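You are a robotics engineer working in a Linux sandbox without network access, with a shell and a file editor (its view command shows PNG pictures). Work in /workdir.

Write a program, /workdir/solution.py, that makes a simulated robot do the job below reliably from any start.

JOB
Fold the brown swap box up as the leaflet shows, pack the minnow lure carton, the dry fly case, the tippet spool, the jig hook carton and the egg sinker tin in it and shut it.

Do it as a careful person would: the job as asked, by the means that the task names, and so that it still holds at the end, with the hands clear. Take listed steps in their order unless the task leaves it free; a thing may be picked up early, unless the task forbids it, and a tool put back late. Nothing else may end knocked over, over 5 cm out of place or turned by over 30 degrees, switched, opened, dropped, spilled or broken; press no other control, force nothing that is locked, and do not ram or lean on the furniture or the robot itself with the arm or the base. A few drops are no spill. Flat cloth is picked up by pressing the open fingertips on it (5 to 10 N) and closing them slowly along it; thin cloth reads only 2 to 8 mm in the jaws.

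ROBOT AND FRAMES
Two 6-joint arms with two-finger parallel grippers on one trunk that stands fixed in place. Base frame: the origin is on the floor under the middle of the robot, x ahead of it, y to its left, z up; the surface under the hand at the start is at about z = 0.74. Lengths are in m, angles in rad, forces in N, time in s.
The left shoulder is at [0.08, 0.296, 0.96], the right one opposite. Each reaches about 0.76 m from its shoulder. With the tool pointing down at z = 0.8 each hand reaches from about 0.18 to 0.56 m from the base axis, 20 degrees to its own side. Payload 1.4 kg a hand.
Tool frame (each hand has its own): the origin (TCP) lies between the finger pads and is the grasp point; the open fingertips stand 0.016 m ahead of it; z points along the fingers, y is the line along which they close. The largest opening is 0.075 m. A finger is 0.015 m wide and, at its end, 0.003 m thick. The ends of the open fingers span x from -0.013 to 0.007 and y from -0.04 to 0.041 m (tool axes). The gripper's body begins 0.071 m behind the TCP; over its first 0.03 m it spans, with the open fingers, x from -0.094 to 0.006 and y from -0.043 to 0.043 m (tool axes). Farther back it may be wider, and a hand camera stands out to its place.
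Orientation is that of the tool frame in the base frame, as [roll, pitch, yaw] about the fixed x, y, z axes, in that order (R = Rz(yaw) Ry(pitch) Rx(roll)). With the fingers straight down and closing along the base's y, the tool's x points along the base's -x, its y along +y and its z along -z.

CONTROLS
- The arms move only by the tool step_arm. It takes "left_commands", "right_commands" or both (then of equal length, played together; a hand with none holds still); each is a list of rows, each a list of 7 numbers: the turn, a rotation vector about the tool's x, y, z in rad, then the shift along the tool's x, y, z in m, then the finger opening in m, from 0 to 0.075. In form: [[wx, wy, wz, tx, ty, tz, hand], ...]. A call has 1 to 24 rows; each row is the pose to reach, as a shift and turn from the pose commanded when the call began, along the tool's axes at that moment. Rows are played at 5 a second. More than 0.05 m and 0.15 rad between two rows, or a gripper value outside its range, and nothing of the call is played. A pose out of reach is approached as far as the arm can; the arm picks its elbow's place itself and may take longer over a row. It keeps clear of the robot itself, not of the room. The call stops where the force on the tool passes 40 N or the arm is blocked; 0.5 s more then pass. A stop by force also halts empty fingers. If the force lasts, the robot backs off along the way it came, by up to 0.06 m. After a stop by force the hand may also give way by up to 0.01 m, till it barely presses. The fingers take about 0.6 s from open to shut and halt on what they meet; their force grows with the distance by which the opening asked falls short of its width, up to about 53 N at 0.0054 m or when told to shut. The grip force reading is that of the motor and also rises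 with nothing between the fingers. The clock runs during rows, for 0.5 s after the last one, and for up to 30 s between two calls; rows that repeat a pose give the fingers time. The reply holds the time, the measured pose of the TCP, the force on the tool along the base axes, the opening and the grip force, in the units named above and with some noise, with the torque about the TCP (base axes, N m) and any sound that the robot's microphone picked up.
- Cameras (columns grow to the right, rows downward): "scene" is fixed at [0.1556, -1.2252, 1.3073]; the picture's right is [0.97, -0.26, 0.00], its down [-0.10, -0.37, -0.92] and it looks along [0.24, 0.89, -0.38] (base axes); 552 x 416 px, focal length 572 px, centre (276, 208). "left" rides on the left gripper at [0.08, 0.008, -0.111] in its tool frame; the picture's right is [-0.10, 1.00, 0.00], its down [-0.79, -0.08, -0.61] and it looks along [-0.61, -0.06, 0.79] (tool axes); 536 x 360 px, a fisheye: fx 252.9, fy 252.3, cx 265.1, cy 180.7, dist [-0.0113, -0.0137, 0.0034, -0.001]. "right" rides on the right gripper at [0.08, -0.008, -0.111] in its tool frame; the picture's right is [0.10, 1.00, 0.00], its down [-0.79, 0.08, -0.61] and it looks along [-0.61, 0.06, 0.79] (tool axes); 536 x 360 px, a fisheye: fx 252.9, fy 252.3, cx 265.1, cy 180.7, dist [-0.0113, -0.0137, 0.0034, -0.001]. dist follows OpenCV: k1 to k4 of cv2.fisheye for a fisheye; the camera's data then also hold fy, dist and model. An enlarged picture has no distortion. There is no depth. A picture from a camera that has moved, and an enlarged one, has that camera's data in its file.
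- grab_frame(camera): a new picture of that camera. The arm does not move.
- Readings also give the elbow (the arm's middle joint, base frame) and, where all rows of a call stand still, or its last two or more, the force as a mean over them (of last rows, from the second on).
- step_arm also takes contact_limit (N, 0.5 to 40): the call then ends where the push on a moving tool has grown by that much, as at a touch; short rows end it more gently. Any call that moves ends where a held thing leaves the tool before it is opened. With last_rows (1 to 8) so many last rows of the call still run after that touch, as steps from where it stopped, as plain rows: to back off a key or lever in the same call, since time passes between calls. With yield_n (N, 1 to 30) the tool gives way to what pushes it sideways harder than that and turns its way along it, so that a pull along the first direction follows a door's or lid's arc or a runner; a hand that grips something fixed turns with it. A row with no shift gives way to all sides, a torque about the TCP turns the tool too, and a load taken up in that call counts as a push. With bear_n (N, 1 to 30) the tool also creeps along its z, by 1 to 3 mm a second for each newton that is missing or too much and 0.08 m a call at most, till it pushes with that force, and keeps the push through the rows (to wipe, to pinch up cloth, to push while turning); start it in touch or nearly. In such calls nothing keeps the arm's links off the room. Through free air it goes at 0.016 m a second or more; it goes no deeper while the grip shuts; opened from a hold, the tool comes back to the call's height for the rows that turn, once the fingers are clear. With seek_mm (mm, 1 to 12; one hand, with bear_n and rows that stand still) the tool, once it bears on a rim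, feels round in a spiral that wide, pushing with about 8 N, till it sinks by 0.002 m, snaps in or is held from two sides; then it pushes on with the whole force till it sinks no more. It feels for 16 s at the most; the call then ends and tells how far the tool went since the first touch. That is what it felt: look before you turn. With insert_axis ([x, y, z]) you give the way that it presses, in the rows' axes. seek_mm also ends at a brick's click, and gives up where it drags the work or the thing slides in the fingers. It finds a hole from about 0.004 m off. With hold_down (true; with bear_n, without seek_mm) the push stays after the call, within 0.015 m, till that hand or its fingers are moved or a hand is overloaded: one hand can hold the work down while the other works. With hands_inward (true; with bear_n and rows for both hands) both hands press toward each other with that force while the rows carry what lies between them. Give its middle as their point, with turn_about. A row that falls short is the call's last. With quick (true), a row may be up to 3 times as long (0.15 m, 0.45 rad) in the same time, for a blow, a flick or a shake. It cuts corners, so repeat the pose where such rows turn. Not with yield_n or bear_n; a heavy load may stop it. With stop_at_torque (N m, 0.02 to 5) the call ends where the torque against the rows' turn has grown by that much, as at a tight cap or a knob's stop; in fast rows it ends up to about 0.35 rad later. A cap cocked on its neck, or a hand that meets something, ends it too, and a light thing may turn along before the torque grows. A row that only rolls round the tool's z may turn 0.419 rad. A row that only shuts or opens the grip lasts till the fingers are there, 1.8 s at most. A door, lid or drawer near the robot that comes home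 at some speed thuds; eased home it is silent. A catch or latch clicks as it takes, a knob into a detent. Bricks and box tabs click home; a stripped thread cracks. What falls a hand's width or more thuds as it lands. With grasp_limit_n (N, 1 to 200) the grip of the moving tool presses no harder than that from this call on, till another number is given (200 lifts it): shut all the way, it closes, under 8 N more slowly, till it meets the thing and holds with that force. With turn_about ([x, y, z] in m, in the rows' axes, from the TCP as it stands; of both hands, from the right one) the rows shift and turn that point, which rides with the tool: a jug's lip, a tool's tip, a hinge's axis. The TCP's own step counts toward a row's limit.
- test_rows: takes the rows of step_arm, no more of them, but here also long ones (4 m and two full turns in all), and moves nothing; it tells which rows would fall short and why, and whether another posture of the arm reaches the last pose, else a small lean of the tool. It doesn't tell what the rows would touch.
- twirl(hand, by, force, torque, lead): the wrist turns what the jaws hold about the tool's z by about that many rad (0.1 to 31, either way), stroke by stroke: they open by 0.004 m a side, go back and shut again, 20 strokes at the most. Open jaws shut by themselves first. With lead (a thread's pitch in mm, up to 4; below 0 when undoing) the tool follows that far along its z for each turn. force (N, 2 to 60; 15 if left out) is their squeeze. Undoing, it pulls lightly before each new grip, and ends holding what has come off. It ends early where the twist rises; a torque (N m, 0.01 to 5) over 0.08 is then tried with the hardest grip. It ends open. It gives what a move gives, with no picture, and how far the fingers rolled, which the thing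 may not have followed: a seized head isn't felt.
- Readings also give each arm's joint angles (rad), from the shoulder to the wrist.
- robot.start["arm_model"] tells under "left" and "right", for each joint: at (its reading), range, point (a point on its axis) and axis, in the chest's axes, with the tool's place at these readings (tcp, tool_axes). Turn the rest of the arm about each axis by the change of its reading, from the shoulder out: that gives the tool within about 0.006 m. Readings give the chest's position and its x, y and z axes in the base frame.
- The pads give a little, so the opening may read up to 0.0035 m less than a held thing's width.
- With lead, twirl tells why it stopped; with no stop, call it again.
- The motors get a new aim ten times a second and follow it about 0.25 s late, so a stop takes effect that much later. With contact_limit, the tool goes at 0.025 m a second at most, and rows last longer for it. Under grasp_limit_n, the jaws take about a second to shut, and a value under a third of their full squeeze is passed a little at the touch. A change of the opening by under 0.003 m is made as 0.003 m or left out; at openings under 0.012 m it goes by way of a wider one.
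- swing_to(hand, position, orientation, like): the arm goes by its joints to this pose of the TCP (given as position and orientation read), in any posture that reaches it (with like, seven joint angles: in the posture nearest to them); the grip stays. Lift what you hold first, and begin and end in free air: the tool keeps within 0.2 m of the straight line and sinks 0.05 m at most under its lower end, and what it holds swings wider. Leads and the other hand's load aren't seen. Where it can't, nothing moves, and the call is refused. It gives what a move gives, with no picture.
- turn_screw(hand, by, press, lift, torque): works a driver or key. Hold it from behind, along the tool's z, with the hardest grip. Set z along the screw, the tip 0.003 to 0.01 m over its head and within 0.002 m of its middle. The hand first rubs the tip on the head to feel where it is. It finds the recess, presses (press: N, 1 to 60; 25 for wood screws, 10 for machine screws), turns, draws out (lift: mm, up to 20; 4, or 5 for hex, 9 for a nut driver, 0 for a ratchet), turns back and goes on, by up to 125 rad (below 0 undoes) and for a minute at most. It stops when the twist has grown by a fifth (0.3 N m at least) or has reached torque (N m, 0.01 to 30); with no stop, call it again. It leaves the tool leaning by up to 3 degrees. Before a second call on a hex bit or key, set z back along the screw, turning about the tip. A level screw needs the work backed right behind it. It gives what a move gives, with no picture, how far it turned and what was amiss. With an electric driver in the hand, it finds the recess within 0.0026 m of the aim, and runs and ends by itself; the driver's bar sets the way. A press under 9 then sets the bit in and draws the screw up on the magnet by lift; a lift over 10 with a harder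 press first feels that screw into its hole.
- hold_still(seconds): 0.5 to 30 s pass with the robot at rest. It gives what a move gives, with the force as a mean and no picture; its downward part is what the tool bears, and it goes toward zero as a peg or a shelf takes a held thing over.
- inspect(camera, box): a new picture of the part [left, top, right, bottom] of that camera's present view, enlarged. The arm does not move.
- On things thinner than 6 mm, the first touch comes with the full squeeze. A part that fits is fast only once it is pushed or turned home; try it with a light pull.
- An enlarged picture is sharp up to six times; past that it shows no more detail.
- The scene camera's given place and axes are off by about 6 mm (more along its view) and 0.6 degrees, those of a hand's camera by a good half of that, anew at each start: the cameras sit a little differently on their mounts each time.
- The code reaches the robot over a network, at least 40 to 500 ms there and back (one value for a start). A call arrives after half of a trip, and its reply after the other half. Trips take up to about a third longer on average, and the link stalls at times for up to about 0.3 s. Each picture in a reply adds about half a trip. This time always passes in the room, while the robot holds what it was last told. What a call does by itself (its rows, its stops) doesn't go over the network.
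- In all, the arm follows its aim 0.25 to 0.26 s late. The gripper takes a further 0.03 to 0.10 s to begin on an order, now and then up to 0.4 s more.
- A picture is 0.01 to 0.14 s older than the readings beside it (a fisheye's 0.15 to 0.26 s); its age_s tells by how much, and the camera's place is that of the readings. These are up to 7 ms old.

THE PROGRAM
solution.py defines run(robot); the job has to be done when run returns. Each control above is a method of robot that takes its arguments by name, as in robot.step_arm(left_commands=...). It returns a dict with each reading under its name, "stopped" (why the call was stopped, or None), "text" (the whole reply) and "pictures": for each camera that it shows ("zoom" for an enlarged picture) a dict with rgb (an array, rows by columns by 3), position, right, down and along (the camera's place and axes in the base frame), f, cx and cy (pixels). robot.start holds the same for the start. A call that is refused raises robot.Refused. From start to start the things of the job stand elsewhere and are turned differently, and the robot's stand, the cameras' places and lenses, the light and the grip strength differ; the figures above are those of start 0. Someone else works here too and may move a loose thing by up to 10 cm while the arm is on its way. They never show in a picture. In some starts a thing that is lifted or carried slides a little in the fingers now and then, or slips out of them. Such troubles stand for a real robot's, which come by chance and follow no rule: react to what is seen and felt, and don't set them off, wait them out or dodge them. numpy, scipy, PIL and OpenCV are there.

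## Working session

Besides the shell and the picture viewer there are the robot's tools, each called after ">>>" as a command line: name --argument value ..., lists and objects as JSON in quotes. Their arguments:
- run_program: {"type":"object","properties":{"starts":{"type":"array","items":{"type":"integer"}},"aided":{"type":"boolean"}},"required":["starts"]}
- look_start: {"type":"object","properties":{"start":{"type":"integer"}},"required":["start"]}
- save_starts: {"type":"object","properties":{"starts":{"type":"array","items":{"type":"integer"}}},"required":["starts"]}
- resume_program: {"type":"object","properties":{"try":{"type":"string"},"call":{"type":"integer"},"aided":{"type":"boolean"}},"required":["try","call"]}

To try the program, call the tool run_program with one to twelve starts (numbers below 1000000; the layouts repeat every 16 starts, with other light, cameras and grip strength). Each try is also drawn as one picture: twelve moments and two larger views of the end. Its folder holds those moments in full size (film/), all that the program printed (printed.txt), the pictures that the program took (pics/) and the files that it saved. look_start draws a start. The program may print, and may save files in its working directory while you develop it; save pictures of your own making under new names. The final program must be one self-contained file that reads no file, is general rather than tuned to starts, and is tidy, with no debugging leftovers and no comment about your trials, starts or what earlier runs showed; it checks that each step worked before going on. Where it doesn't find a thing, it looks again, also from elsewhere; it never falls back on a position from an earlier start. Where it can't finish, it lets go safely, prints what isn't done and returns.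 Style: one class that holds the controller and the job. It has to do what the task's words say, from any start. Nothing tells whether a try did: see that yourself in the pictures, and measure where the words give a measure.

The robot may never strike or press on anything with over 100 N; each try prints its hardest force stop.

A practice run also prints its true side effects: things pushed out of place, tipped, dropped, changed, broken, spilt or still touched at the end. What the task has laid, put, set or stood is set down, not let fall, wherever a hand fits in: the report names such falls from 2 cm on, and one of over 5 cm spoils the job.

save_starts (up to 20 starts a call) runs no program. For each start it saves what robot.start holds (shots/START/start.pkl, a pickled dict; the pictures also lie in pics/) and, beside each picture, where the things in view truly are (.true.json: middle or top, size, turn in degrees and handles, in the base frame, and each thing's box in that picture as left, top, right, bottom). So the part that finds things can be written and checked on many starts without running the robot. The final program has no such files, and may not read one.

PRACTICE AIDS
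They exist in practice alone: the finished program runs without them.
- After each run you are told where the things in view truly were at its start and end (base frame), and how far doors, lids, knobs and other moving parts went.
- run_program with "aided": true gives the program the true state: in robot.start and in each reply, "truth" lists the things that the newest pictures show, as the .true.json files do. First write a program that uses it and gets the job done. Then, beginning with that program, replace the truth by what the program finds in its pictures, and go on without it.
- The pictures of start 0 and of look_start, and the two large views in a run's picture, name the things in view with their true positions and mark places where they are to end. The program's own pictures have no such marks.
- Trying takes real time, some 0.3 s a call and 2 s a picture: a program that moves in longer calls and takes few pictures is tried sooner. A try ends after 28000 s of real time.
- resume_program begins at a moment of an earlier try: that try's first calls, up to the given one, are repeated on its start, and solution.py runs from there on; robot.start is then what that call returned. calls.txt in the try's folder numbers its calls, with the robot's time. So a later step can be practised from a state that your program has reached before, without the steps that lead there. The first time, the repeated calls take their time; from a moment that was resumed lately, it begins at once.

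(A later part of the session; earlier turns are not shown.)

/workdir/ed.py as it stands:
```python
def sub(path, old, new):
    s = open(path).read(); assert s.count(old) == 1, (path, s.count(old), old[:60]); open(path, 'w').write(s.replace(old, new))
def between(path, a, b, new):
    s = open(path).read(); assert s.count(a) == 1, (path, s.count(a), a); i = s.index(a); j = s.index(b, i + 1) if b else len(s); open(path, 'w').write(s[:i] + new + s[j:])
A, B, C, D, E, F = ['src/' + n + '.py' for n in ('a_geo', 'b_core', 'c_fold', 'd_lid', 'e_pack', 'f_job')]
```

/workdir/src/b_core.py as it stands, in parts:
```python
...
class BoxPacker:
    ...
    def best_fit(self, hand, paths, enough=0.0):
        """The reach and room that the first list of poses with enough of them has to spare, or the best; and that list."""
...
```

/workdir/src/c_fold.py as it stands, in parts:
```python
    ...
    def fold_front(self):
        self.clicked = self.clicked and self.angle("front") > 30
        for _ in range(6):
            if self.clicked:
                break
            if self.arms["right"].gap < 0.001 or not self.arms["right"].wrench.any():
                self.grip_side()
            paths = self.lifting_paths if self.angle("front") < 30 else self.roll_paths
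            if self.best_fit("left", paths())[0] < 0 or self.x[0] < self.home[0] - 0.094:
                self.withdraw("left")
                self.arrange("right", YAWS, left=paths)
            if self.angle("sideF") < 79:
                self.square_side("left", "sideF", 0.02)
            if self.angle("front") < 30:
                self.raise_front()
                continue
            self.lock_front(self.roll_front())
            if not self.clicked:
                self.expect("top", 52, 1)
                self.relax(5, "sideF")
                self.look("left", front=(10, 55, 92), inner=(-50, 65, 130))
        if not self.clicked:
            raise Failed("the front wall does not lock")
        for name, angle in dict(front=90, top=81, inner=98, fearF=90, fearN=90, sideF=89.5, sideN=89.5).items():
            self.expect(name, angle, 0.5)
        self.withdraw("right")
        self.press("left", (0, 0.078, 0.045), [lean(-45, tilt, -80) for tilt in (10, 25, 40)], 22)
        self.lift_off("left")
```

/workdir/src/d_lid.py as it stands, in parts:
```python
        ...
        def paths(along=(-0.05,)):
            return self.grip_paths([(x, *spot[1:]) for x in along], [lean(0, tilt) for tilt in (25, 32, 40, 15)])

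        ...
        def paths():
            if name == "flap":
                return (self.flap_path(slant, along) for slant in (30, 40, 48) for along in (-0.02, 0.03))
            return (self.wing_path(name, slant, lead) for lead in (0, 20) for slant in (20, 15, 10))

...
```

```bash
cd /workdir && cat > /tmp/e.py <<'E'
from ed import *
sub(C, 'if self.best_fit("left", paths())[0] < 0 or', 'if self.best_fit("left", paths())[0] < 0.002 or')
E
PYTHONPATH=. python3 /tmp/e.py; sed -n 310,400p src/a_geo.py; sed -n 1,345p src/b_core.py
```

```text
def forearm(points, joints):
    """Points along the forearm, which is set off from the elbow's axis."""
    link = points[3] - points[2]
    return np.linspace(points[2] + 0.057 * link - 0.231 * np.cross(joints[2], link), points[3], 7)


def arm_balls(arm, q, gap):
    """Centres and radii of balls that cover the gripper, the wrist and the forearm."""
    p, R, points, joints = forward(arm, q)
    half = gap / 2
    hand = [(x, s * (half + y), z, r) for s in (1, -1) for x, y, z, r in (
        (0, .002, .012, .006), (-.008, .003, -.004, .013), (-.002, .007, -.03, .011), (-.028, .007, -.03, .016),
        (-.008, .011, -.052, .016), (-.04, .011, -.052, .016), (-.07, .011, -.058, .016))]
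    hand += [(x, y, -.083, .023) for x in (-.075, -.044, -.01) for y in (-.028, 0, .028)]
    hand += [(-.044, 0, z, .036) for z in (-.125, -.16, -.195)] + [(.01, 0, -.125, .02), (.05, 0, -.13, .02), (.09, 0, -.125, .03)]
    hand = np.array(hand)
    links = [*forearm(points, joints), (points[3] + points[4]) / 2, *points[4:]]
    links.append(points[4] + 0.032 * np.sign((points[4] - points[3]) @ joints[4]) * joints[4])
    return np.r_[p + hand[:, :3] @ R.T, links], np.r_[hand[:, 3], [0.042] * len(links)]


def shoulder_balls(arm):
    """Centres and radii of balls that cover an arm's foot, upper arm and elbow."""
    _, _, points, joints = forward(arm, arm.q)
    foot = np.linspace(points[0] * (1, 1, 0) + PLATFORM[1, 2] * UP, points[1], 3)
    return np.r_[foot, np.linspace(*points[1:3], 6), forearm(points, joints)[1:3]], np.full(11, 0.058)


def camera_mount(hand):
    s = 1 if hand == "left" else -1
    z, x = vec(-0.6088, -0.0598 * s, 0.791), vec(-0.0976 * s, 0.9952, 0)
    return vec(0.081, 0.0083 * s, -0.1107), squared(np.c_[x, np.cross(z, x), z])


def forward(arm, q):
    """TCP, tool axes, and a point and the axis of each joint."""
    R, t, points, axes = np.eye(3), np.zeros(3), np.empty((6, 3)), np.empty((6, 3))
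    for i in range(6):
        points[i], axes[i] = R @ arm.points[i] + t, R @ arm.axes[i]
        R = R @ rot(arm.axes[i] * (q[i] - arm.at[i]))
        t = points[i] - R @ arm.points[i]
    return R @ arm.tcp + t, R @ arm.tool, points, axes


def rest_pose(arm):
    """Note where an arm's parts lie with all joints at zero."""
    tcp, arm.rest_tool, arm.rest_points, arm.rest_axes = forward(arm, np.zeros(6))
    arm.wrist = (vec(arm.rest_points[5, 0], arm.rest_points[4, 1], arm.rest_points[5, 2]) - tcp) @ arm.rest_tool


def inverse(arm, p, R):
    """Joint angles for a pose, and the room left to the joints' limits in rad (below 0: out of reach)."""
    side = np.sign(arm.rest_axes[0, 2])
    wrist = p + R @ arm.wrist - arm.rest_points[0]
    heading = math.atan2(wrist[1], wrist[0])
    M = rot((0, 0, -heading)) @ R @ arm.rest_tool.T
    yaw = math.acos(np.clip(M[1, 1], -1, 1))
    pitch, roll = math.atan2(side * M[0, 1], side * M[2, 1]) % (2 * math.pi), math.atan2(side * M[1, 0], -side * M[1, 2])
    shoulder, upper, fore, palm = np.diff(arm.rest_points[[0, 1, 2, 3, 5]], axis=0)[:, [0, 2]]
    out = math.hypot(wrist[0], wrist[1]) - shoulder[0] - palm[1] * math.sin(pitch)
    rise = wrist[2] - shoulder[1] - palm[1] * math.cos(pitch)
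    a, b = upper[1], math.hypot(*fore)
    fold = (out * out + rise * rise - a * a - b * b) / (2 * a * b)
    needed = math.acos(np.clip(fold, -1, 1)) - math.atan2(*fore)
    elbow = max(needed, ELBOW)
    bend = elbow + math.atan2(*fore)
    lift = math.atan2(out, rise) - math.atan2(b * math.sin(bend), a + b * math.cos(bend))
    q = vec(side * heading, lift, elbow, pitch - lift - elbow, yaw, roll)
    return q, min((q - arm.low).min(), (arm.high - q).min(), needed - ELBOW, 2 * (0.985 - fold))


def error_terms(arm, q, slack):
    """How the true joint angles depend on the unknown offsets, sag and backlash of an arm."""
    p, R, points, axes = forward(arm, q)
    masses = vec(1.1, 0.7, 0.45, 0.4, 0.65)
    centres = np.array([(points[1] + points[2]) / 2, (points[2] + points[3]) / 2, points[4], points[5],
                        p + R @ vec(-0.04, 0, -0.1)])
    load = vec(0, *(9.81 * np.cross(UP, axes[j]) @ (masses[j - 1:] @ (centres[j - 1:] - points[j]))
                    for j in range(1, 5)), 0)
    return np.c_[np.eye(6), np.diag(load)[:, 1:5], np.diag(np.tanh(load / 0.1))[:, 3:5], np.diag(slack)]


# Layout of the estimated state: the box's shift and turn, its creases, the scene camera, and for each arm
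# its joint errors, the shift of its foot and the turn and shift of its camera.
BOX, FOLDS, SCENE = slice(0, 6), slice(6, 21), slice(21, 27)
ARM = {hand: SimpleNamespace(joints=slice(i, i + 18), foot=slice(i + 18, i + 21), mount=slice(i + 21, i + 27))
       for hand, i in zip(HANDS, (27, 54))}
STATES = 81


class Failed(Exception):
    """A step of the job could not be done."""


class BoxPacker:
    """Estimates the arms' errors and the state of the box from pictures, and does the job."""

    def __init__(self, robot):
        self.robot = robot
        self.arms = {}
        chest = vec(*robot.start["chest position"])
        for hand in HANDS:
            model = robot.start["arm_model"][hand]
            limits = np.array(model["range"])[JOINTS]
            self.arms[hand] = SimpleNamespace(
                at=np.array(model["at"])[JOINTS], low=limits[:, 0] + 0.04, high=limits[:, 1] - 0.04,
                points=np.array(model["point"])[JOINTS] + chest, axes=unit(np.array(model["axis"])[JOINTS]),
                tcp=np.array(model["tcp"]) + chest, tool=squared(np.array(model["tool_axes"]).T),
                drag=vec(0.004, 0.013, 0.009, 0.009, 0.010, 0.007), way=np.zeros(6), grip=OPEN, wrench=np.zeros(6), in_step=True)
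        for arm in self.arms.values():
            arm.low[2] = ELBOW
            rest_pose(arm)
        self.take_readings(robot.start)
        for hand, arm in self.arms.items():
            arm.sent = arm.read
            arm.q_sent = arm.q.copy()
            arm.q_aim = arm.q.copy()
        self.x = np.zeros(STATES)
        spread = np.zeros(STATES)
        spread[BOX] = 0.02, 0.02, 0.002, 1e-4, 1e-4, 0.05
        spread[FOLDS] = 1e-4
        spread[SCENE] = 0.012, 0.012, 0.012, 0.008, 0.008, 0.008
        for part in ARM.values():
            spread[part.joints] = np.radians([1, 1.8, 1.8, 1.8, 1.5, 1.5, .15, .2, .4, .4, .3, .3, .2, .1, .1, .1, .1, .1])
            spread[part.foot] = 0.002
            spread[part.mount] = 0.005, 0.005, 0.005, 0.0035, 0.0035, 0.0035
        self.P = np.diag(spread ** 2)
        self.x[2] = TABLE
        self.home = None
        self.scene = robot.start["pictures"]["scene"]
        self.clicked = False
        self.last_ranges = {}
        self.goods = {}
        self.shapes = dict(GOODS)
        self.laid = {}
        self.calibrated = set()

    # ------------------------------------------------------------------ readings and frames

    def take_readings(self, reply):
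        for hand, arm in self.arms.items():
            arm.read = (vec(*reply[hand + "_position"]), Rotation.from_euler("xyz", reply[hand + "_orientation"]).as_matrix())
            arm.q = np.array(reply[hand + "_joint angles"])[JOINTS]
            arm.gap = reply[hand + "_finger_gap"]
            arm.force = vec(*reply[hand + "_ft_force"])

    def true_joints(self, hand, q, slack):
        return q + error_terms(self.arms[hand], q, slack) @ self.x[ARM[hand].joints]

    def slack(self, hand):
        arm = self.arms[hand]
        return np.tanh((arm.q_sent - arm.q) / 0.003)

    def tool(self, hand, q=None):
        """Where the middle between the fingertips truly is, and the tool's axes."""
        arm = self.arms[hand]
        p, R, _, _ = forward(arm, self.true_joints(hand, arm.q if q is None else q, self.slack(hand)))
        return p + self.x[ARM[hand].foot] + TIP * R[:, 2], R

    def finger(self, hand, finger):
        """Where the inner edge of one fingertip truly is."""
        p, R = self.tool(hand)
        return p + finger * self.arms[hand].gap / 2 * R[:, 1]

    def balls(self, hand):
        arm = self.arms[hand]
        return arm_balls(arm, self.true_joints(hand, arm.q, np.zeros(6)), arm.gap)

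    def box_frame(self):
        return self.x[0:3].copy(), rot(self.x[3:6])

    def world(self, point, R=None):
        """A point, or a pose, of the box frame in the base frame."""
        origin, turn = self.box_frame()
        p = origin + np.asarray(point, float) @ turn.T
        return p if R is None else (p, turn @ R)

    def local(self, point):
        origin, turn = self.box_frame()
        return (np.asarray(point, float) - origin) @ turn

    def angle(self, name):
        return math.degrees(self.x[FOLDS][NAMES.index(name)])

    def expect(self, name, degrees, spread):
        """Replace what is known about a crease."""
        i = FOLDS.start + NAMES.index(name)
        self.x[i] = math.radians(degrees)
        self.P[i, :] = self.P[:, i] = 0
        self.P[i, i] = math.radians(spread) ** 2

    def relax(self, degrees, *names):
        """Allow for creases having given."""
        k = [FOLDS.start + NAMES.index(name) for name in names]
        self.P[k, k] += math.radians(degrees) ** 2

    def loosen(self, shift, degrees):
        """Allow for the box having slid."""
        self.P[[0, 1, 5], [0, 1, 5]] += vec(shift, shift, math.radians(degrees)) ** 2

    # ------------------------------------------------------------------ motion

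    def solve(self, hand, tip, R):
        """The joint readings at which the fingertips truly are at a pose, and the room left to their limits."""
        arm = self.arms[hand]
        q, room = inverse(arm, tip - TIP * R[:, 2] - self.x[ARM[hand].foot], R)
        q = 2 * q - self.true_joints(hand, q, np.zeros(6))
        return np.clip(q, arm.low, arm.high), min(room + 0.04, (q - arm.low).min(), (arm.high - q).min())

    def aimed(self, hand):
        """Where the middle between the fingertips was last sent, and the tool's axes."""
        arm = self.arms[hand]
        p, R, _, _ = forward(arm, self.true_joints(hand, arm.q_aim, np.zeros(6)))
        return p + self.x[ARM[hand].foot] + TIP * R[:, 2], R

    def line(self, hand, poses, step=None):
        """Rows (joint angles, opening, wrench and its joint torques) along straight lines through poses, or one for each."""
        arm = self.arms[hand]
        grip, wrench = arm.grip, arm.wrench
        p0, R0 = self.aimed(hand)
        rows = []
        for target in poses:
            R, gap = R0 if target.R is None else target.R, grip if target.gap is None else target.gap
            lever = R @ (target.at + vec(0, target.finger * gap / 2, 0))
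            p = p0 if target.p is None else target.p - lever
            push = np.r_[target.force, np.cross(lever, target.force)]
            turn = unrot(R0.T @ R)
            n = 1 if step is None else max(1, math.ceil(max(
                np.linalg.norm(p - p0) / step, np.linalg.norm(turn) / min(0.09, 12 * step),
                np.linalg.norm((push - wrench)[:3]) / 4) - 0.01))
            for t in np.arange(1, n + 1) / n:
                tip, load = p0 + (p - p0) * t, wrench + (push - wrench) * t
                q, reach = self.solve(hand, tip, R0 @ rot(turn * t))
                if reach < (-0.02 if step is None else -0.3):
                    raise Failed("the %s hand does not reach %s" % (hand, np.round(p, 3)))
                tcp, _, points, joints = forward(arm, q)
                give = np.c_[np.cross(joints, tip - points), joints] @ load / STIFFNESS
                give *= LEAD / max(LEAD, np.linalg.norm(forward(arm, q + give)[0] - tcp))
                rows.append(SimpleNamespace(q=q, grip=grip + (gap - grip) * t, wrench=load, give=give,
                                            reach=min(reach, (q + give - arm.low).min(), (arm.high - q - give).min())))
            p0, R0, grip, wrench = p, R, gap, push
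        return rows

    def play(self, plans, **options):
        """Run rows, leading each joint by its friction and by the torque asked of it. Tells whether they all ran."""
        leads = {}
        for hand, rows in plans.items():
            arm, leads[hand] = self.arms[hand], []
            last = arm.q_aim if arm.wrench.any() else arm.q
            for row in rows:
                moving = np.abs(row.q - last) > 0.0015
                arm.way = np.where(moving, np.sign(row.q - last), arm.way)
                last = np.where(moving, row.q, last)
                lead = row.q + arm.way * (arm.drag - self.x[ARM[hand].joints][12:]) + row.give
                leads[hand].append((np.clip(lead, arm.low - 0.015, arm.high + 0.015), row.grip))
            arm.q_aim, arm.wrench = rows[-1].q, rows[-1].wrench
        return self.send(leads, **options)

    def send(self, plans, **options):
        """Send rows of commanded joint angles as they are."""
        poses = {hand: [(*self.arms[hand].sent, self.arms[hand].q_sent, self.arms[hand].grip)] for hand in plans}
        for i in range(max(map(len, plans.values()))):
            steps, parts = {}, 1
            for hand, rows in plans.items():
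                (p0, R0, q0, _), (q, grip) = poses[hand][-1], rows[min(i, len(rows) - 1)]
                p, R = forward(self.arms[hand], q)[:2]
                parts = max(parts, math.ceil(max(np.linalg.norm(p - p0) / 0.045, np.linalg.norm(unrot(R0.T @ R)) / 0.13)))
                steps[hand] = q0, q, grip
            for hand, (q0, q1, grip) in steps.items():
                poses[hand] += [(*forward(self.arms[hand], q)[:2], q, grip) for q in np.linspace(q0, q1, parts + 1)[1:]]
        poses = {hand: rows[1:] for hand, rows in poses.items()}
        count = max(map(len, poses.values()))
        for first in range(0, count, 24):
            commands = {}
            for hand, rows in poses.items():
                p0, R0 = self.arms[hand].sent
                commands[hand + "_commands"] = [
                    [*map(float, unrot(R0.T @ R)), *map(float, (p - p0) @ R0), float(np.clip(grip, 0, OPEN))]
                    for p, R, _, grip in rows[first:first + 24]]
            reply = self.robot.step_arm(**commands, **options)
            for hand, rows in poses.items():
                arm = self.arms[hand]
                p, R, arm.q_sent, arm.grip = rows[first:first + 24][-1]
                arm.sent = (p, R)
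            if not self.heed(reply) or "out of reach" in reply["text"]:
                self.recover(plans, HANDS if reply["stopped"] else plans)
                return False
        return True

    def heed(self, reply):
        """Take in a reply. Tells whether its call ran without a stop."""
        self.take_readings(reply)
        self.clicked |= "heard: click" in reply["text"]
        self.note(reply)
        return not reply["stopped"]

    def dwell(self, seconds):
        if not self.heed(self.robot.hold_still(seconds=seconds)):
            self.recover((), HANDS)

    def recover(self, moving, halted):
        """Go on from where halted arms stand; one that was only holding takes up its load again."""
        loads = {hand: self.arms[hand].wrench[:3] for hand in halted if hand not in moving and self.arms[hand].wrench.any()}
        for hand in halted:
            self.synchronise(hand)
        for hand, force in loads.items():
            self.move(hand, pose(force=0.93 * force))

    def synchronise(self, hand):
        """Make the robot's command known again by sending a hand to where it is, if the robot allows it there."""
        arm = self.arms[hand]
        p, R = arm.read
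        try:
            arm.in_step = self.heed(self.robot.swing_to(
                hand=hand, position=p.tolist(), orientation=Rotation.from_matrix(R).as_euler("xyz").tolist(), like=np.insert(arm.q, 2, 0).tolist()))
        except self.robot.Refused:
            arm.in_step = False
        self.remark("sync", hand, arm.in_step)
        arm.sent, arm.q_sent, arm.q_aim, arm.wrench = arm.read, arm.q.copy(), arm.q.copy(), np.zeros(6)

    def note(self, reply):
        pass

    def move(self, hand, *poses, step=0.025, **options):
        return self.play({hand: self.line(hand, poses, step)}, **options)

    def together(self, paths, **options):
        """Take both hands through poses in step, a row for each."""
        return self.play({hand: self.line(hand, poses) for hand, poses in paths.items()}, **options)

    def miss(self, hand):
        """How far the fingertips are from where they were sent."""
        return self.tool(hand)[0] - self.aimed(hand)[0]

    def settle(self, hand, within=0.001):
        """In free air, trim the command joint by joint till the hand is where it was sent."""
        arm = self.arms[hand]
        for attempt in range(5):
            lead = arm.q_sent - arm.q
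            if attempt == 0:
                trailing = lead * arm.way > 0.3 * arm.drag
                arm.drag = np.where(trailing, 0.8 * arm.drag + 0.2 * np.minimum(np.abs(lead), 2 * arm.drag), arm.drag)
            if np.linalg.norm(self.miss(hand)) < within:
                break
            short = arm.q_aim - self.x[ARM[hand].joints][12:] * self.slack(hand) - arm.q
            onward = short * lead > 0
            trim = np.where(onward, arm.q_sent + short, arm.q + short + np.sign(short) * 0.85 * arm.drag)
            off = np.abs(short) > 0.0012
            arm.way = np.where(off, np.sign(short), arm.way)
            trim = np.clip(trim, arm.q - 0.01 - 2 * arm.drag, arm.q + 0.01 + 2 * arm.drag)
            self.send({hand: [(np.where(off, trim, arm.q_sent), arm.grip)]})

    def reach(self, hand, *poses, step=0.025, within=0.001):
        ran = self.move(hand, *poses, step=step)
        self.settle(hand, within)
        return ran

    def follow(self, hand, poses, limit=18, guided=np.zeros(3), lost=np.inf):
        """Push through poses one by one, adding the force that the fingertips' lag shows to be missing,
        except in a direction in which the work guides them. Tells whether they kept within a distance."""
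        arm, extra = self.arms[hand], np.zeros(3)
        for target in poses:
            force = target.force + extra
            force *= min(1, limit / (np.linalg.norm(force) + 1e-9))
            self.move(hand, pose(target.p, target.R, target.gap, force, target.finger, target.at), step=0.005)
            _, _, points, joints = forward(arm, arm.q)
            J = np.cross(joints, self.tool(hand)[0] - points).T
            free = np.eye(3) - np.outer(guided, guided)
            give = free @ (J / STIFFNESS) @ J.T @ free + 5e-4 * np.eye(3)
            extra = free @ (force - target.force) - 0.7 * np.linalg.solve(give, free @ self.miss(hand))
            self.trace(hand, force)
            if np.linalg.norm(self.miss(hand)) > lost:
                return False
        return True

    def trace(self, hand, force):
        pass

    def spotted(self, *what):
        pass

    def probe(self, hand, tag):
        pass

    def remark(self, *words):
        pass

    def surroundings(self, hand, working=False):
        """A function that tells the room between an arm at some joint angles and all that it may not touch;
        at work, it may touch the box, and the table with its fingers."""
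        arm, (others, sizes) = self.arms[hand], map(np.concatenate, zip(self.balls(OTHER[hand]), shoulder_balls(self.arms[OTHER[hand]])))
        card = None if working else cKDTree(self.card_points())
        error = self.true_joints(hand, arm.q, np.zeros(6)) - arm.q

        def room(q, gap, give=0):
            balls, radii = arm_balls(arm, q + error, gap)
            asked = arm_balls(arm, q + give, gap)[0] if np.any(give) else balls
            height = balls[:, 2] - np.interp(balls[:, 1] - self.home[1], (0.18, 0.22), (TABLE, TABLE + 0.03))
            distances = [np.linalg.norm(b - np.clip(b, *PLATFORM), axis=1) for b in (balls, asked)]
            distances += [(self.home + (0.197, 0, 0) - balls) @ EASEL, (np.linalg.norm(balls[:, None] - others, axis=2) - sizes).min(1)]
            distances.append(np.linalg.norm(balls - np.minimum(balls, 0.97) * UP - arm.points[0] * (1, 1, 0), axis=1) - 0.04)
            distances.append(np.linalg.norm(balls[:, :2], axis=1) - 0.03)
            if working:
                height[:FINGER_BALLS] = np.inf
            else:
                distances.append(card.query(balls)[0] - CARD)
            return (np.min(distances + [height], 0) - radii).min()

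        return room

    def best_fit(self, hand, paths, enough=0.0):
        """The reach and room that the first list of poses with enough of them has to spare, or the best; and that list."""
        room, best = self.surroundings(hand, working=True), (-np.inf, None)
        for poses in paths:
            try:
                rows = self.line(hand, poses)
            except Failed:
                continue
            spare = min(min(row.reach / 4 - 0.012, room(row.q, row.grip, row.give) - 0.009) for row in rows)
            if spare > best[0]:
                best = spare, poses
            if spare > enough:
                break
        return best

    def first_fit(self, hand, paths, enough=0.0):
        spare, poses = self.best_fit(hand, paths, enough)
        if spare < -0.014:
            raise Failed("the %s hand has no room to work" % hand)
        self.remark("fit", hand, round(spare, 3))
        return poses

    def route(self, nodes, room, margin):
```

```bash
cd /workdir && sed -n 346,803p src/b_core.py | head -c 29500
```

```text
        """The shortest free way from the first to the second of some joint angles, by way of the others."""
        needs = [min(margin, room(q) - 0.003) for q in nodes]
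        cost, checked = np.linalg.norm((np.array(nodes)[:, None] - nodes) * (1, 1, 1, 0.5, 0.5, 0.3), axis=2) + 0.05, set()

        def free(i, j):
            span = np.abs(nodes[i] - nodes[j]).max()
            return all(room(nodes[i] + (nodes[j] - nodes[i]) * t) >
                       min(margin, needs[i] + 0.04 * t * span, needs[j] + 0.04 * (1 - t) * span)
                       for t in np.linspace(0, 1, 3 + int(span / 0.04))[1:-1])

        while True:
            lengths, onward = dijkstra(cost, indices=1, return_predecessors=True)
            if np.isinf(lengths[0]):
                return None
            legs = [(0, onward[0])]
            while legs[-1][1] != 1:
                legs.append((legs[-1][1], onward[legs[-1][1]]))
            blocked = [leg for leg in legs if leg not in checked and not free(*leg)]
            if not blocked:
                return [q for i, j in legs for q in [*np.linspace(nodes[i], nodes[j], 2 + int(np.abs(nodes[i] - nodes[j]).max() / 0.1))[1:], nodes[j]]]
            checked.update(legs)
            for i, j in blocked:
                cost[i, j] = cost[j, i] = np.inf

    def swing(self, hand, target, margin=0.02):
        """Go to a pose through free air, joint by joint, by way of other poses where something is in the way."""
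        arm, room, goal = self.arms[hand], self.surroundings(hand), self.line(hand, [target])[0]
        ends, gap, random = [arm.q_aim, goal.q], max(goal.grip, arm.grip), np.random.default_rng(0)
        vias = [inverse(arm, p - back * R[:, 2] + rise * UP, R)[0] for p, R in (forward(arm, q)[:2] for q in ends)
                for back, rise in ((0.05, 0), (0.12, 0), (0.2, 0), (0, 0.06), (0, 0.15), (0.1, 0.1), (0.12, 0.2), (0.2, 0.12))]
        vias.append(self.solve(hand, PARK[hand], DOWN)[0])
        for _ in range(4):
            vias = [q for q in np.clip(vias, arm.low, arm.high) if room(q, gap) > margin]
            way = self.route([arm.q_aim, goal.q] + vias, lambda q: room(q, gap), margin)
            if way and self.play({hand: [SimpleNamespace(q=q, grip=goal.grip if 2 * i >= len(way) else gap, wrench=np.zeros(6), give=0)
                                         for i, q in enumerate(way)]}):
                if arm.in_step and np.abs(arm.q_sent - arm.q)[[0, 4, 5]].max() < 0.03:
                    return
                self.synchronise(hand)
                self.move(hand, target)
                return
            if not arm.in_step:
                self.move(hand, pose(self.tool(hand)[0] + (0.02, 0, 0.02)))
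            vias += [q + random.normal(0, spread, 6) for q in ends for spread in np.linspace(0.05, 0.35, 30)]
        raise Failed("the %s hand finds no free way to %s" % (hand, np.round(target.p, 3)))

    def approach(self, hand, paths, look=None, enough=0.0):
        """Go to the start of the first fitting path and look from there, till things are where they were thought to be.
        Gives the path as it is then."""
        def begins_here(path):
            return max(np.linalg.norm(path[0].p - start.p) / 0.12, np.linalg.norm(unrot(path[0].R.T @ start.R))) < 0.1 + 0.05 * attempt

        poses = self.first_fit(hand, paths(), enough)
        for attempt in range(5):
            start = poses[0]
            self.swing(hand, start)
            (look or self.look)(hand)
            options = list(paths())
            poses, (spare, close) = self.first_fit(hand, options, enough), self.best_fit(hand, filter(begins_here, options), enough)
            if spare > min(enough, self.best_fit(hand, [poses])[0]) - 0.005:
                return close
        raise Failed("things do not keep still")

    # ------------------------------------------------------------------ pictures

    def shoot(self, hand):
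        arm = self.arms[hand]
        self.send({hand: [(arm.q_sent, arm.grip)]})
        return self.view(hand, self.robot.grab_frame(camera=hand)["pictures"][hand])

    def zoom(self, point, half):
        """An enlarged scene picture of the room around a point."""
        pic = self.scene
        Q = (point - pic["position"]) @ np.c_[pic["right"], pic["down"], pic["along"]]
        middle, size = project(pic, Q), vec(1, 0.75) * half * pic["f"] / Q[2]
        box = np.clip([middle - size, middle + size], 0, pic["rgb"].shape[1::-1]).astype(int).ravel().tolist()
        return self.view("scene", self.robot.inspect(camera="scene", box=box)["pictures"]["zoom"])

    def view(self, camera, pic):
        """A picture with all that is needed to place its camera."""
        view = SimpleNamespace(camera=camera, pic=pic, rgb=pic["rgb"].astype(np.float32), wobble=np.zeros(6))
        view.hidden = np.zeros(pic["rgb"].shape[:2], np.uint8)
        balls = [self.balls(hand) for hand in HANDS if hand != camera] + [shoulder_balls(arm) for arm in self.arms.values()]
        view.balls, view.radii = (np.concatenate(part) for part in zip(*balls))
        if camera in HANDS:
            arm = self.arms[camera]
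            view.q, view.gap, view.terms = arm.q, arm.gap, error_terms(arm, arm.q, self.slack(camera))
            p, R = self.mount(camera)
            for part in finger_parts(arm.gap):
                dense = (part[:, None, None] + (part[None, :, None] - part[:, None, None]) * vec(0, .33, .66)[:, None]).reshape(-1, 3)
                cv2.fillConvexPoly(view.hidden, cv2.convexHull(project(pic, (dense - p) @ R).astype(np.int32)), 1)
            margin = 9 if self.P[ARM[camera].mount, ARM[camera].mount][4, 4] < 0.001 ** 2 else 25
            view.hidden = cv2.dilate(view.hidden, np.ones((margin, margin), np.uint8))
            rows, columns = np.indices(view.hidden.shape)
            view.hidden[np.hypot(columns - pic["cx"], rows - pic["cy"]) > 250] = 1
        view.hidden[:3], view.hidden[-3:], view.hidden[:, :3], view.hidden[:, -3:] = 1, 1, 1, 1
        return view

    def mount(self, hand):
        p, R = camera_mount(hand)
        error = self.x[ARM[hand].mount]
        return p + error[3:], rot(error[:3]) @ R

    def camera(self, view):
        """Place and axes of a picture's camera, and how its turn and shift depend on the state and the wobble."""
        J = np.zeros((6, STATES + 6))
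        if view.camera == "scene":
            pic = view.pic
            J[:, SCENE] = np.eye(6)
            axes = squared(np.c_[pic["right"], pic["down"], pic["along"]])
            return vec(*pic["position"]) + self.x[SCENE][3:], rot(self.x[SCENE][:3]) @ axes, J
        part = ARM[view.camera]
        p, R, points, axes = forward(self.arms[view.camera], view.q + view.terms @ self.x[part.joints])
        offset, turn = self.mount(view.camera)
        eye = p + R @ offset
        J[:, part.joints] = np.r_[axes.T, np.cross(axes, eye - points).T] @ view.terms
        J[3:, part.foot] = np.eye(3)
        J[:, part.mount] = np.kron(np.eye(2), R)
        J[:, STATES:] = np.eye(6)
        return eye + self.x[part.foot] + view.wobble[3:], rot(view.wobble[:3]) @ R @ turn, J

    def unhidden(self, view, uv):
        height, width = view.hidden.shape
        return view.hidden[np.clip(uv[..., 1], 0, height - 1).astype(int), np.clip(uv[..., 0], 0, width - 1).astype(int)] == 0

    def normals(self, pic, Q, tangent, outward):
        """Pixels of edge points, the edges' outward normals there, and the pixels gained along them per metre."""
        uv = project(pic, Q)
        slopes = np.stack([(project(pic, Q + 1e-5 * e) - uv) / 1e-5 for e in np.eye(3)], -1)
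        along = unit(np.einsum("nij,nj->ni", slopes, tangent))
        n = np.c_[along[:, 1], -along[:, 0]]
        gain = np.einsum("ni,nij->nj", n, slopes)
        side = np.where((gain * outward).sum(1) < 0, -1.0, 1.0)[:, None]
        return uv, n * side, gain * side

    def steepest(self, image, uv, n, reach, blur):
        """Where an image falls most steeply along normals, and how steeply."""
        d = np.arange(-math.ceil(reach) - 3, math.ceil(reach) + 3.01, 0.5)
        fall = -2 * ndimage.gaussian_filter1d(sample(image, uv[:, None] + n[:, None] * d[:, None]), 2 * blur, axis=1, order=1)
        k = np.where(np.abs(d) <= reach + 0.25, fall, -1e9).argmax(1)
        a, b, c = (fall[np.arange(len(k)), k + i] for i in (-1, 0, 1))
        peak = (b >= a) & (b >= c)
        return d[k] + 0.25 * np.clip((a - c) / np.minimum(a - 2 * b + c, -1e-9), -1, 1), np.where(peak, b, 0)

    def fit(self, view, measure, schedule, place=None):
        """Update the state from one picture; measure(view, reach) gives Jacobian, residuals and their spread.
        The search may begin with the box at another place."""
        prior = np.r_[self.x, np.zeros(6)]
        if place is not None:
            self.x[[0, 1, 5]] = place
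        information = np.zeros((STATES + 6,) * 2)
        information[:STATES, :STATES] = np.linalg.inv(self.P)
        information[STATES:, STATES:] = np.diag(1 / vec(.002, .002, .002, .0005, .0005, .0005) ** 2)
        for reach in schedule:
            J, r, spread = measure(view, reach)
            state, step = np.r_[self.x, view.wobble], np.zeros(STATES + 6)
            for _ in range(6):
                w = 1 / (spread ** 2 + (r - J @ step) ** 2 * (spread / max(0.5, reach / 4)) ** 2)
                H = information + J.T @ (J * w[:, None])
                step = np.linalg.solve(H, J.T @ (w * r) + information @ (prior - state))
            self.x, view.wobble = (state + step)[:STATES], (state + step)[STATES:]
        self.P = np.linalg.inv(H)[:STATES, :STATES]
        return r - J @ step

    def finger_edges(self, view, reach):
        p, R = self.mount(view.camera)
        points, tangents, outward = finger_outline(view.gap)
        uv, n, gain = self.normals(view.pic, (points - p) @ R, tangents @ R, outward @ R)
        offset, strength = self.steepest(-view.rgb[..., 0], uv, n, reach, max(0.75, reach / 8))
        J = np.zeros((len(uv), STATES + 6))
        gain = gain @ R.T
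        J[:, ARM[view.camera].mount] = np.c_[np.cross(gain, points - p), -gain]
        good = strength > 12 / max(1, reach / 6)
        return J[good], offset[good], np.full(good.sum(), 1.0)

    def placed_panels(self):
        """Turn and shift of every panel from the flat blank to the base frame."""
        origin, turn = self.box_frame()
        frames = panel_frames(self.x[FOLDS]).values()
        return np.array([turn @ R for R, _ in frames]), np.array([origin + turn @ t for _, t in frames])

    def card_points(self):
        turns, shifts = self.placed_panels()
        return np.einsum("nij,nj->ni", turns[FACES.panel], FACES.point) + shifts[FACES.panel]

    def in_sight(self, view, eye, points):
        """Which points the arms and their platform don't hide."""
        way = points - eye
        crossings = (PLATFORM[:, None] - eye) / np.where(way == 0, 1e-9, way)
        enters, leaves = crossings.min(0).max(1), crossings.max(0).min(1)
        far = np.linalg.norm(way, axis=1)
        along = (way / far[:, None]) @ (view.balls - eye).T
        aside = ((view.balls - eye) ** 2).sum(1) - along ** 2
        covered = (aside < (view.radii + 0.004) ** 2) & (along > 0) & (along < far[:, None] + view.radii)
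        return ~covered.any(1) & ((enters > leaves) | (leaves < 0) | (enters > 1))

    def edge_profiles(self, view, reach, panels=None):
        """For the edges of the faces that a camera sees: how much each place across them looks like that edge."""
        eye, axes, twist = self.camera(view)
        turns, shifts = self.placed_panels()
        bend = self.x[FOLDS][RIM.crease]
        pick = (RIM.crease == 0) | (np.abs(bend) > 0.7)
        if panels is not None:
            pick &= panels[RIM.panel]
        panel, cut, bend = RIM.panel[pick], RIM.crease[pick] == 0, bend[pick]
        middle = np.einsum("nij,nj->ni", turns[panel], RIM.point[pick]) + shifts[panel]
        outward = np.einsum("nij,nj->ni", turns[panel], RIM.outward[pick])
        facing = (unit(eye - middle) * turns[panel, :, 2]).sum(1)
        normal = turns[panel, :, 2] * np.sign(facing)[:, None]
        mitre = -CARD / 2 * np.tan(bend / 2) * np.where(facing > 0, 1, -0.4)
        points = middle + CARD / 2 * normal + mitre[:, None] * outward
        uv, n, gain = self.normals(view.pic, (points - eye) @ axes, np.cross(outward, normal) @ axes, outward @ axes)
        keep = (np.abs(facing) > np.where(cut, 0.04, 0.12)) & self.unhidden(view, uv) & self.in_sight(view, eye, points)
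        keep[keep] = cast(turns, shifts, eye, (points - 0.002 * outward)[keep]).min(0) > 1 - 0.0015 / np.linalg.norm(points[keep] - eye, axis=1)
        panel, cut, points, outward, normal, uv, n, gain = (a[keep] for a in (panel, cut, points, outward, normal, uv, n, gain))
        gain = gain @ axes.T
        width = np.where(cut, -CARD * (gain * normal).sum(1), 0)
        behind = cast(turns, shifts, eye, points + 0.006 * outward - CARD * normal * (width > 0)[:, None]).min(0)
        on_table = cut & np.isinf(behind) & (points[:, 2] < self.x[2] + 0.007) & (normal[:, 2] > 0.9)
        margin = 4 + math.ceil(max(width.max(initial=0), 0))
        d = np.arange(-math.ceil(reach) - 4, math.ceil(reach) + margin + 0.01, 0.5)
        side = np.c_[n[:, 1], -n[:, 0]] * np.clip(0.002 * np.linalg.norm(gain, axis=1), 1, 4)[:, None]
        colour = sum(sample(view.rgb, (uv + k * side)[:, None] + n[:, None] * d[:, None]) for k in (-1, -.5, 0, .5, 1)) / 5 \
            if len(uv) else np.zeros((0, len(d), 3))
        slope = 2 * ndimage.gaussian_filter1d(colour, 2 * max(0.65, reach / 8), axis=1, order=1)
        fall, steep = -slope[..., 0], np.linalg.norm(slope, axis=2) / 1.6
        inside = np.roll(colour, 4, 1)
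        brown = np.clip(((inside[..., 0] - inside[..., 1:].max(2)) / (inside.sum(2) + 30) + 0.02) / 0.03, 0.1, 1)
        later = np.minimum(np.arange(len(d)) + np.round(2 * np.maximum(width, 0)).astype(int)[:, None], len(d) - 1)
        second = np.where(np.isinf(behind)[:, None], 0.4 * np.take_along_axis(steep, later, 1), -np.take_along_axis(fall, later, 1))
        score = brown * np.where(on_table[:, None], fall, np.where(width[:, None] > 1.2, fall + second, steep))
        J = np.c_[np.cross(gain, points - eye), -gain] @ twist
        J[:, BOX] = np.c_[gain, np.cross(points - self.x[:3], gain)]
        pivots = np.einsum("pij,pj->pi", turns, [p.pivot for p in PANELS.values()]) + shifts
        hinges = np.einsum("pij,pj->pi", turns, [p.axis for p in PANELS.values()])
        J[:, FOLDS] = ANCESTRY[panel] * np.einsum("npi,ni->np", np.cross(hinges, points[:, None] - pivots), gain)
        spread = np.where(on_table, 0.8, np.hypot(1.2, 0.0012 * np.linalg.norm(gain, axis=1)) * np.where(cut, 1, 1.5))
        use = ~(cut & (np.abs(behind - 1) < 0.04) & (normal[:, 2] > 0.9) & (points[:, 2] < self.x[2] + 0.007))
        return SimpleNamespace(d=d, score=np.where(np.abs(d) <= reach + 0.75, score, 0)[use], J=J[use], spread=spread[use],
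                               uv=uv[use], n=n[use], points=points[use], outline=np.isinf(behind)[use])

    def box_edges(self, view, reach, panels):
        edges = view.edges = self.edge_profiles(view, reach, panels)
        k = np.where(np.abs(edges.d) <= reach + 0.25, edges.score, -1e9).argmax(1)
        a, b, c = (edges.score[np.arange(len(k)), k + i] for i in (-1, 0, 1))
        offset = edges.d[k] + 0.25 * np.clip((a - c) / np.minimum(a - 2 * b + c, -1e-9), -1, 1)
        view.good = good = (b >= a) & (b >= c) & (b > 5 / max(1, reach / 6))
        return edges.J[good], offset[good], edges.spread[good]

    def top_view(self, view, xs, ys, z):
        """A picture laid onto a level plane, and which of it is seen."""
        eye, axes, _ = self.camera(view)
        grid = np.stack([*np.meshgrid(xs, ys, indexing="ij"), np.full((len(xs), len(ys)), z)], -1)
        uv = project(view.pic, (grid - eye) @ axes)
        return sample(view.rgb, uv), self.unhidden(view, uv)

    def find_blank(self, views):
        """Rough place of the flat blank: where its shape best covers card colour and leaves other colours around."""
        cell = 0.005
        xs, ys = np.arange(-0.1, 1.1, cell), np.arange(-1.0, 0.8, cell)
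        evidence = np.zeros((len(xs), len(ys)), np.float32)
        for view in views:
            top, seen = self.top_view(view, xs, ys, TABLE + CARD)
            red, green, blue = np.moveaxis(top, 2, 0)
            warm = np.clip((red - blue) / (top.sum(2) + 30), -0.1, 0.1) + 2 * np.clip((red - green) / (top.sum(2) + 30), -0.1, 0)
            warm += 0.05 * np.log(red + 20)
            evidence += seen * np.clip((warm - np.median(warm[seen])) / 0.08, -1.5, 1)
        best = (-np.inf,)
        for yaw in range(-30, 31, 3):
            shape = np.zeros((141, 141), np.uint8)
            for panel in PANELS.values():
                cv2.fillPoly(shape, [np.round((panel.outline @ rz(yaw)[:2, :2].T)[:, ::-1] / cell + 70).astype(np.int32)], 1)
            rim = cv2.dilate(shape, np.ones((9, 9), np.uint8)) - shape
            inside = shape - 0.7 * cv2.erode(shape, np.ones((11, 11), np.uint8))
            score = cv2.matchTemplate(evidence, (inside / inside.sum() - rim / rim.sum()).astype(np.float32), cv2.TM_CCORR)
            i, j = np.unravel_index(score.argmax(), score.shape)
            best = max(best, (score[i, j], xs[i + 70], ys[j + 70], yaw))
        self.x[[0, 1, 5]] = best[1], best[2], math.radians(best[3])
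        return best[0]

    def likely_places(self, views, span, panels=None):
        """Places of the box, up to a span from the estimate, at which its outline best parts card colour from others."""
        shifts, turns = np.arange(-span, span + 0.001, 0.004), np.arange(-250 * min(span, 0.12), 250 * min(span, 0.12) + 1, 2)
        grid = np.stack([*np.meshgrid(shifts, shifts, indexing="ij"), np.zeros((len(shifts),) * 2)], -1).reshape(-1, 1, 3)
        score, origin = np.zeros((len(turns), len(grid))), self.x[:3]
        for view in views:
            edges, (eye, axes, _) = self.edge_profiles(view, 1, panels), self.camera(view)
            points, n = edges.points[edges.outline][::2], edges.n[edges.outline][::2]
            if len(points) > 5:
                width = 0.003 * view.pic["f"] / np.linalg.norm(points - eye, axis=1)[:, None]
                smooth = cv2.GaussianBlur(view.rgb, (0, 0), 0.5 * width.mean())
                warmth = smooth @ np.float32([1.5, -1, -0.5]) / (smooth.sum(2) + 30)
                for k, turn in enumerate(turns):
                    uv = project(view.pic, ((points - origin) @ rz(turn).T + origin - eye + grid) @ axes)
                    contrast = sample(warmth, uv - width * n) - sample(warmth, uv + width * n)
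                    score[k] += (np.clip(contrast / 0.12, -1, 1) * self.unhidden(view, uv)).sum(1)
        score = (score - 100 * np.linalg.norm(grid[:, 0], axis=1) - 0.2 * np.abs(turns)[:, None]).reshape(len(turns), len(shifts), -1)
        peaks = np.argwhere(score == ndimage.maximum_filter(score, 5))
        peaks = sorted(peaks, key=lambda peak: -score[tuple(peak)])[:3]
        return [self.x[[0, 1, 5]] + (shifts[i], shifts[j], math.radians(turns[k])) for k, i, j in peaks]

    def likely_angles(self, views, ranges):
        """Angles of some creases, within their ranges, at which the box's edges agree best with the pictures."""
        k, step = [FOLDS.start + NAMES.index(name) for name in ranges], 0.04 * len(ranges)
        grid = np.stack(np.meshgrid(*[np.arange(math.radians(low), math.radians(high) + step / 2, step)
                                      for low, _, high in ranges.values()], indexing="ij"), -1)
        score = np.zeros(grid.shape[:-1])
        for cell in np.ndindex(score.shape):
            self.x[k] = grid[cell]
            for view in views:
                edges = self.edge_profiles(view, 5 * len(k))
                play = np.minimum(1.5 + np.abs(edges.J[:, k]).max(1) * step / 2, 5 * len(k))
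                peaks = edges.score * (edges.score == ndimage.maximum_filter1d(edges.score, 9))
                strength = np.where(np.abs(edges.d) <= play[:, None], peaks, 0).max(1, initial=0)
                score[cell] += (np.clip(strength * len(k) / 10 - 0.2, 0, 1) - 0.35 - 0.02 * play).sum()
        peaks = sorted(map(tuple, np.argwhere(score == ndimage.maximum_filter(score, 3))), key=lambda cell: -score[cell])
        return [np.degrees(grid[cell]) for cell in peaks[:2 * len(k) + 1]]

    def fit_box(self, view, least=0.5, place=None, panels=None, coarse=True):
        """Fit the box in a picture; keep the result only if enough of its edges agree. Tells how many did, of how many.
        In the picture's merit, edges that it shows in one place count as one."""
        x, P, view.merit = self.x.copy(), self.P.copy(), 0.0
        J = self.edge_profiles(view, 1, panels).J[:, :STATES]
        if len(J) < 30:
            return vec(0, 0)
        doubt = np.sqrt(np.einsum("ni,ij,nj->n", J, P, J)).mean() if place is None else 2
        residuals = self.fit(view, lambda view, reach: self.box_edges(view, reach, panels),
                             [r for r in (24, 14, 8) if coarse and r < 4 * doubt + 5] + [4, 2.5, 2.5], place)
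        agree, rays = view.good.copy(), view.edges.points - self.camera(view)[0]
        agree[view.good] = np.abs(residuals) < view.edges.spread[view.good]
        crowds = cKDTree(unit(rays)).query_ball_point(unit(rays), 0.003 / np.linalg.norm(rays, axis=1), return_length=True)
        view.merit = ((agree - 0.5) / crowds).sum()
        if agree.sum() < least * len(agree):
            self.x, self.P = x, P
        return vec(agree.sum(), len(agree))

    def match(self, views, span, ranges):
        """Find the box within a span of its estimate, and some creases within their ranges. Tells the share of its edges
        that agree, and by how many edges these angles beat quite different ones."""
        def attempt(place, angles, panels=None):
            self.x, self.P, count = x.copy(), P.copy(), vec(0, 0)
            self.x[[0, 1, 5]] = place
            for name, angle in zip(ranges, angles):
                self.expect(name, angle, 2)
            for view in views:
                view.wobble = np.zeros(6)
                self.loosen(0.002, 1)
                count += self.fit_box(view, 0.5 if panels is None else 0.3, panels=panels, coarse=coarse)
            angles = vec(*map(self.angle, ranges))
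            return SimpleNamespace(x=self.x, P=self.P, angles=angles, share=count[0] / max(count[1], 60),
                                   score=sum(view.merit for view in views) - len(ranges) * min(4, np.abs(angles - usual).sum() / 4))

        x, P, usual, tries = self.x.copy(), self.P.copy(), [angle for _, angle, _ in ranges.values()], []
        sure = ~ANCESTRY[:, [NAMES.index(name) for name in ranges]].any(1)
        likeliest, *others = self.likely_places(views, span, sure)
        for place, coarse in [(likeliest, True), (x[[0, 1, 5]], False)] + [(place, True) for place in others]:
            options = [usual]
            if ranges:
                place = attempt(place, usual, sure).x[[0, 1, 5]]
                options += self.likely_angles(views, ranges)
            tries += [attempt(place, angles) for angles in options]
            best = max(tries, key=lambda one: one.score)
            if best.share > 0.8:
                break
        self.x, self.P = (best.x, best.P) if best.share > AGREEING else (x, P)
        return best.share, best.score - max((one.score for one in tries if np.abs(one.angles - best.angles).sum() > 10), default=-np.inf)

    def doubts(self):
        """The ranges of the creases that a mishap may have changed: the back wall's and the lid's once the tray is locked,
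        till then those that were last looked for, unless they have been folded beyond them since."""
        ranges = dict(back=(0, 0, 91), lid=(0, 0, 95)) if self.clicked else self.last_ranges
        return {name: (low, self.angle(name), high) for name, (low, _, high) in ranges.items() if low - 6 < self.angle(name) < high + 3}

    def look(self, *hands, **ranges):
        """Bring the estimate up to date from the scene camera and some hands' cameras; for one or two creases that have
        changed, give the least, the usual and the greatest angle. Where that isn't clear, search wider, then from elsewhere."""
        self.loosen(0.004, 2)
        self.last_ranges = ranges or self.last_ranges
        for name, (_, usual, _) in ranges.items():
            self.expect(name, usual, 2)
        for attempt in range(3):
            views = [self.zoom(self.world((0, -0.05, 0.04)), 0.26 + 0.05 * attempt)] + [self.shoot(hand) for hand in hands]
            share, lead = self.match(views, 0.016, ranges)
            if share <= AGREEING:
                self.loosen(0.02, 8)
                share, lead = self.match(views, 0.11, ranges)
            if share > AGREEING and (lead > 5 or attempt or not hands):
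                return
            spot = self.crease(min(ranges)).point if share > AGREEING else self.world((0, 0.06 * attempt - 0.03, 0))
            ranges = ranges if share > AGREEING else self.doubts()
            for hand in hands:
                self.oversee(hand, spot, 0.12)
        raise Failed("the box is not to be made out")

    def oversee(self, hand, point, least, turn=0, tilt=0, sway=0):
        """Go to the nearest pose in free air, from some distance on, in which a hand's camera has a point between
        the open fingers. Tells whether there is one."""
        room, (x, y, _) = self.surroundings(hand), point - self.arms[hand].points[0]
        for distance in least + np.arange(0, 0.13, 0.02):
            steep = max(tilt, np.clip((math.hypot(x, y) + 0.5 * distance - 0.48) / 0.0045, 0, 50))
            R = rz(math.degrees(math.atan2(y, x))) @ ry(-steep) @ rx(sway) @ rz(turn) @ DOWN
            q, reach = self.solve(hand, point - distance * R[:, 2], R)
            if reach > 0.03 and room(q, OPEN) > 0.03:
                try:
                    self.swing(hand, pose(point - distance * R[:, 2], R, OPEN))
                    return True
                except Failed:
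                    pass
        return False

    def survey(self, hand):
        """After a mishap, find the box and its doubtful creases again from above."""
        self.relax(3, *(name for name in NAMES[1:] if self.angle(name) > 3))
        self.oversee(hand, self.world((0, -0.03, 0.03)), 0.15)
        self.look(hand, **self.doubts())

    def calibrate(self, hand):
        """Learn an arm's errors from pictures of the blank in several postures."""
        def agrees(place=None):
            agree, count = self.fit_box(view, 0.7, place)
            return agree >= max(30, 0.7 * count)

        if hand in self.calibrated:
            return
        self.withdraw(OTHER[hand])
        mount, agreed, side = ARM[hand].mount, 0, np.sign(PARK[hand][1])
        for x, y, distance, turn, tilt, sway in (
                (-.02, 0, .13, 0, 0, 0), (-.02, -.02, .08, 60, 20, 25), (0, .03, .08, 95, 10, -25), (.06, .03, .13, 0, 40, 0),
                (0, .01, .06, -50, 20, -30), (-.03, .05, .1, -90, 0, 20), (-.03, .03, .04, 0, 10, 0), (.02, .07, .07, -60, 0, 0),
                (.02, .07, .07, 60, 0, 0), (.04, .05, .1, 20, 0, -20), (.04, .05, .1, -20, 0, 20)):
            if agreed < 7 and self.oversee(hand, self.world((x, side * y, 0)), distance, turn, tilt, sway):
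                view = self.shoot(hand)
                self.fit(view, self.finger_edges, [14, 8, 4, 2, 2] if self.P[mount, mount][4, 4] > 0.001 ** 2 else [2, 2])
                if agrees():
                    agreed += 1
                else:
                    self.look()
                    agreed += any(map(agrees, [None] + self.likely_places([view], 0.04)))
        if agreed < 3:
            raise Failed("the %s hand's camera does not make out the blank" % hand)
        self.calibrated.add(hand)

    def find(self):
        """Find the flat blank, first in the pictures at hand, then from above."""
        views = [self.view(camera, self.robot.start["pictures"][camera]) for camera in ("scene", "right")]
        x, P = self.x.copy(), self.P.copy()
        for spot in ((0.42, -0.2), (0.42, -0.35), (0.42, -0.05)):
            for rough in (views, views[:1], views[1:]):
                self.x, self.P = x.copy(), P.copy()
                self.find_blank(rough)
                self.home = self.x[:3].copy()
                counts = sum(self.fit_box(view, 0.7) for view in views[::-1])
                if counts[0] > 0.8 * max(counts[1], 150):
                    self.home = self.x[:3].copy()
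                    return
            self.move("right", pose(vec(*spot, 0.95), lean(0, 20), OPEN))
            views = [self.view("scene", self.robot.grab_frame(camera="scene")["pictures"]["scene"]), self.shoot("right")]
        raise Failed("the blank is not in sight")
```

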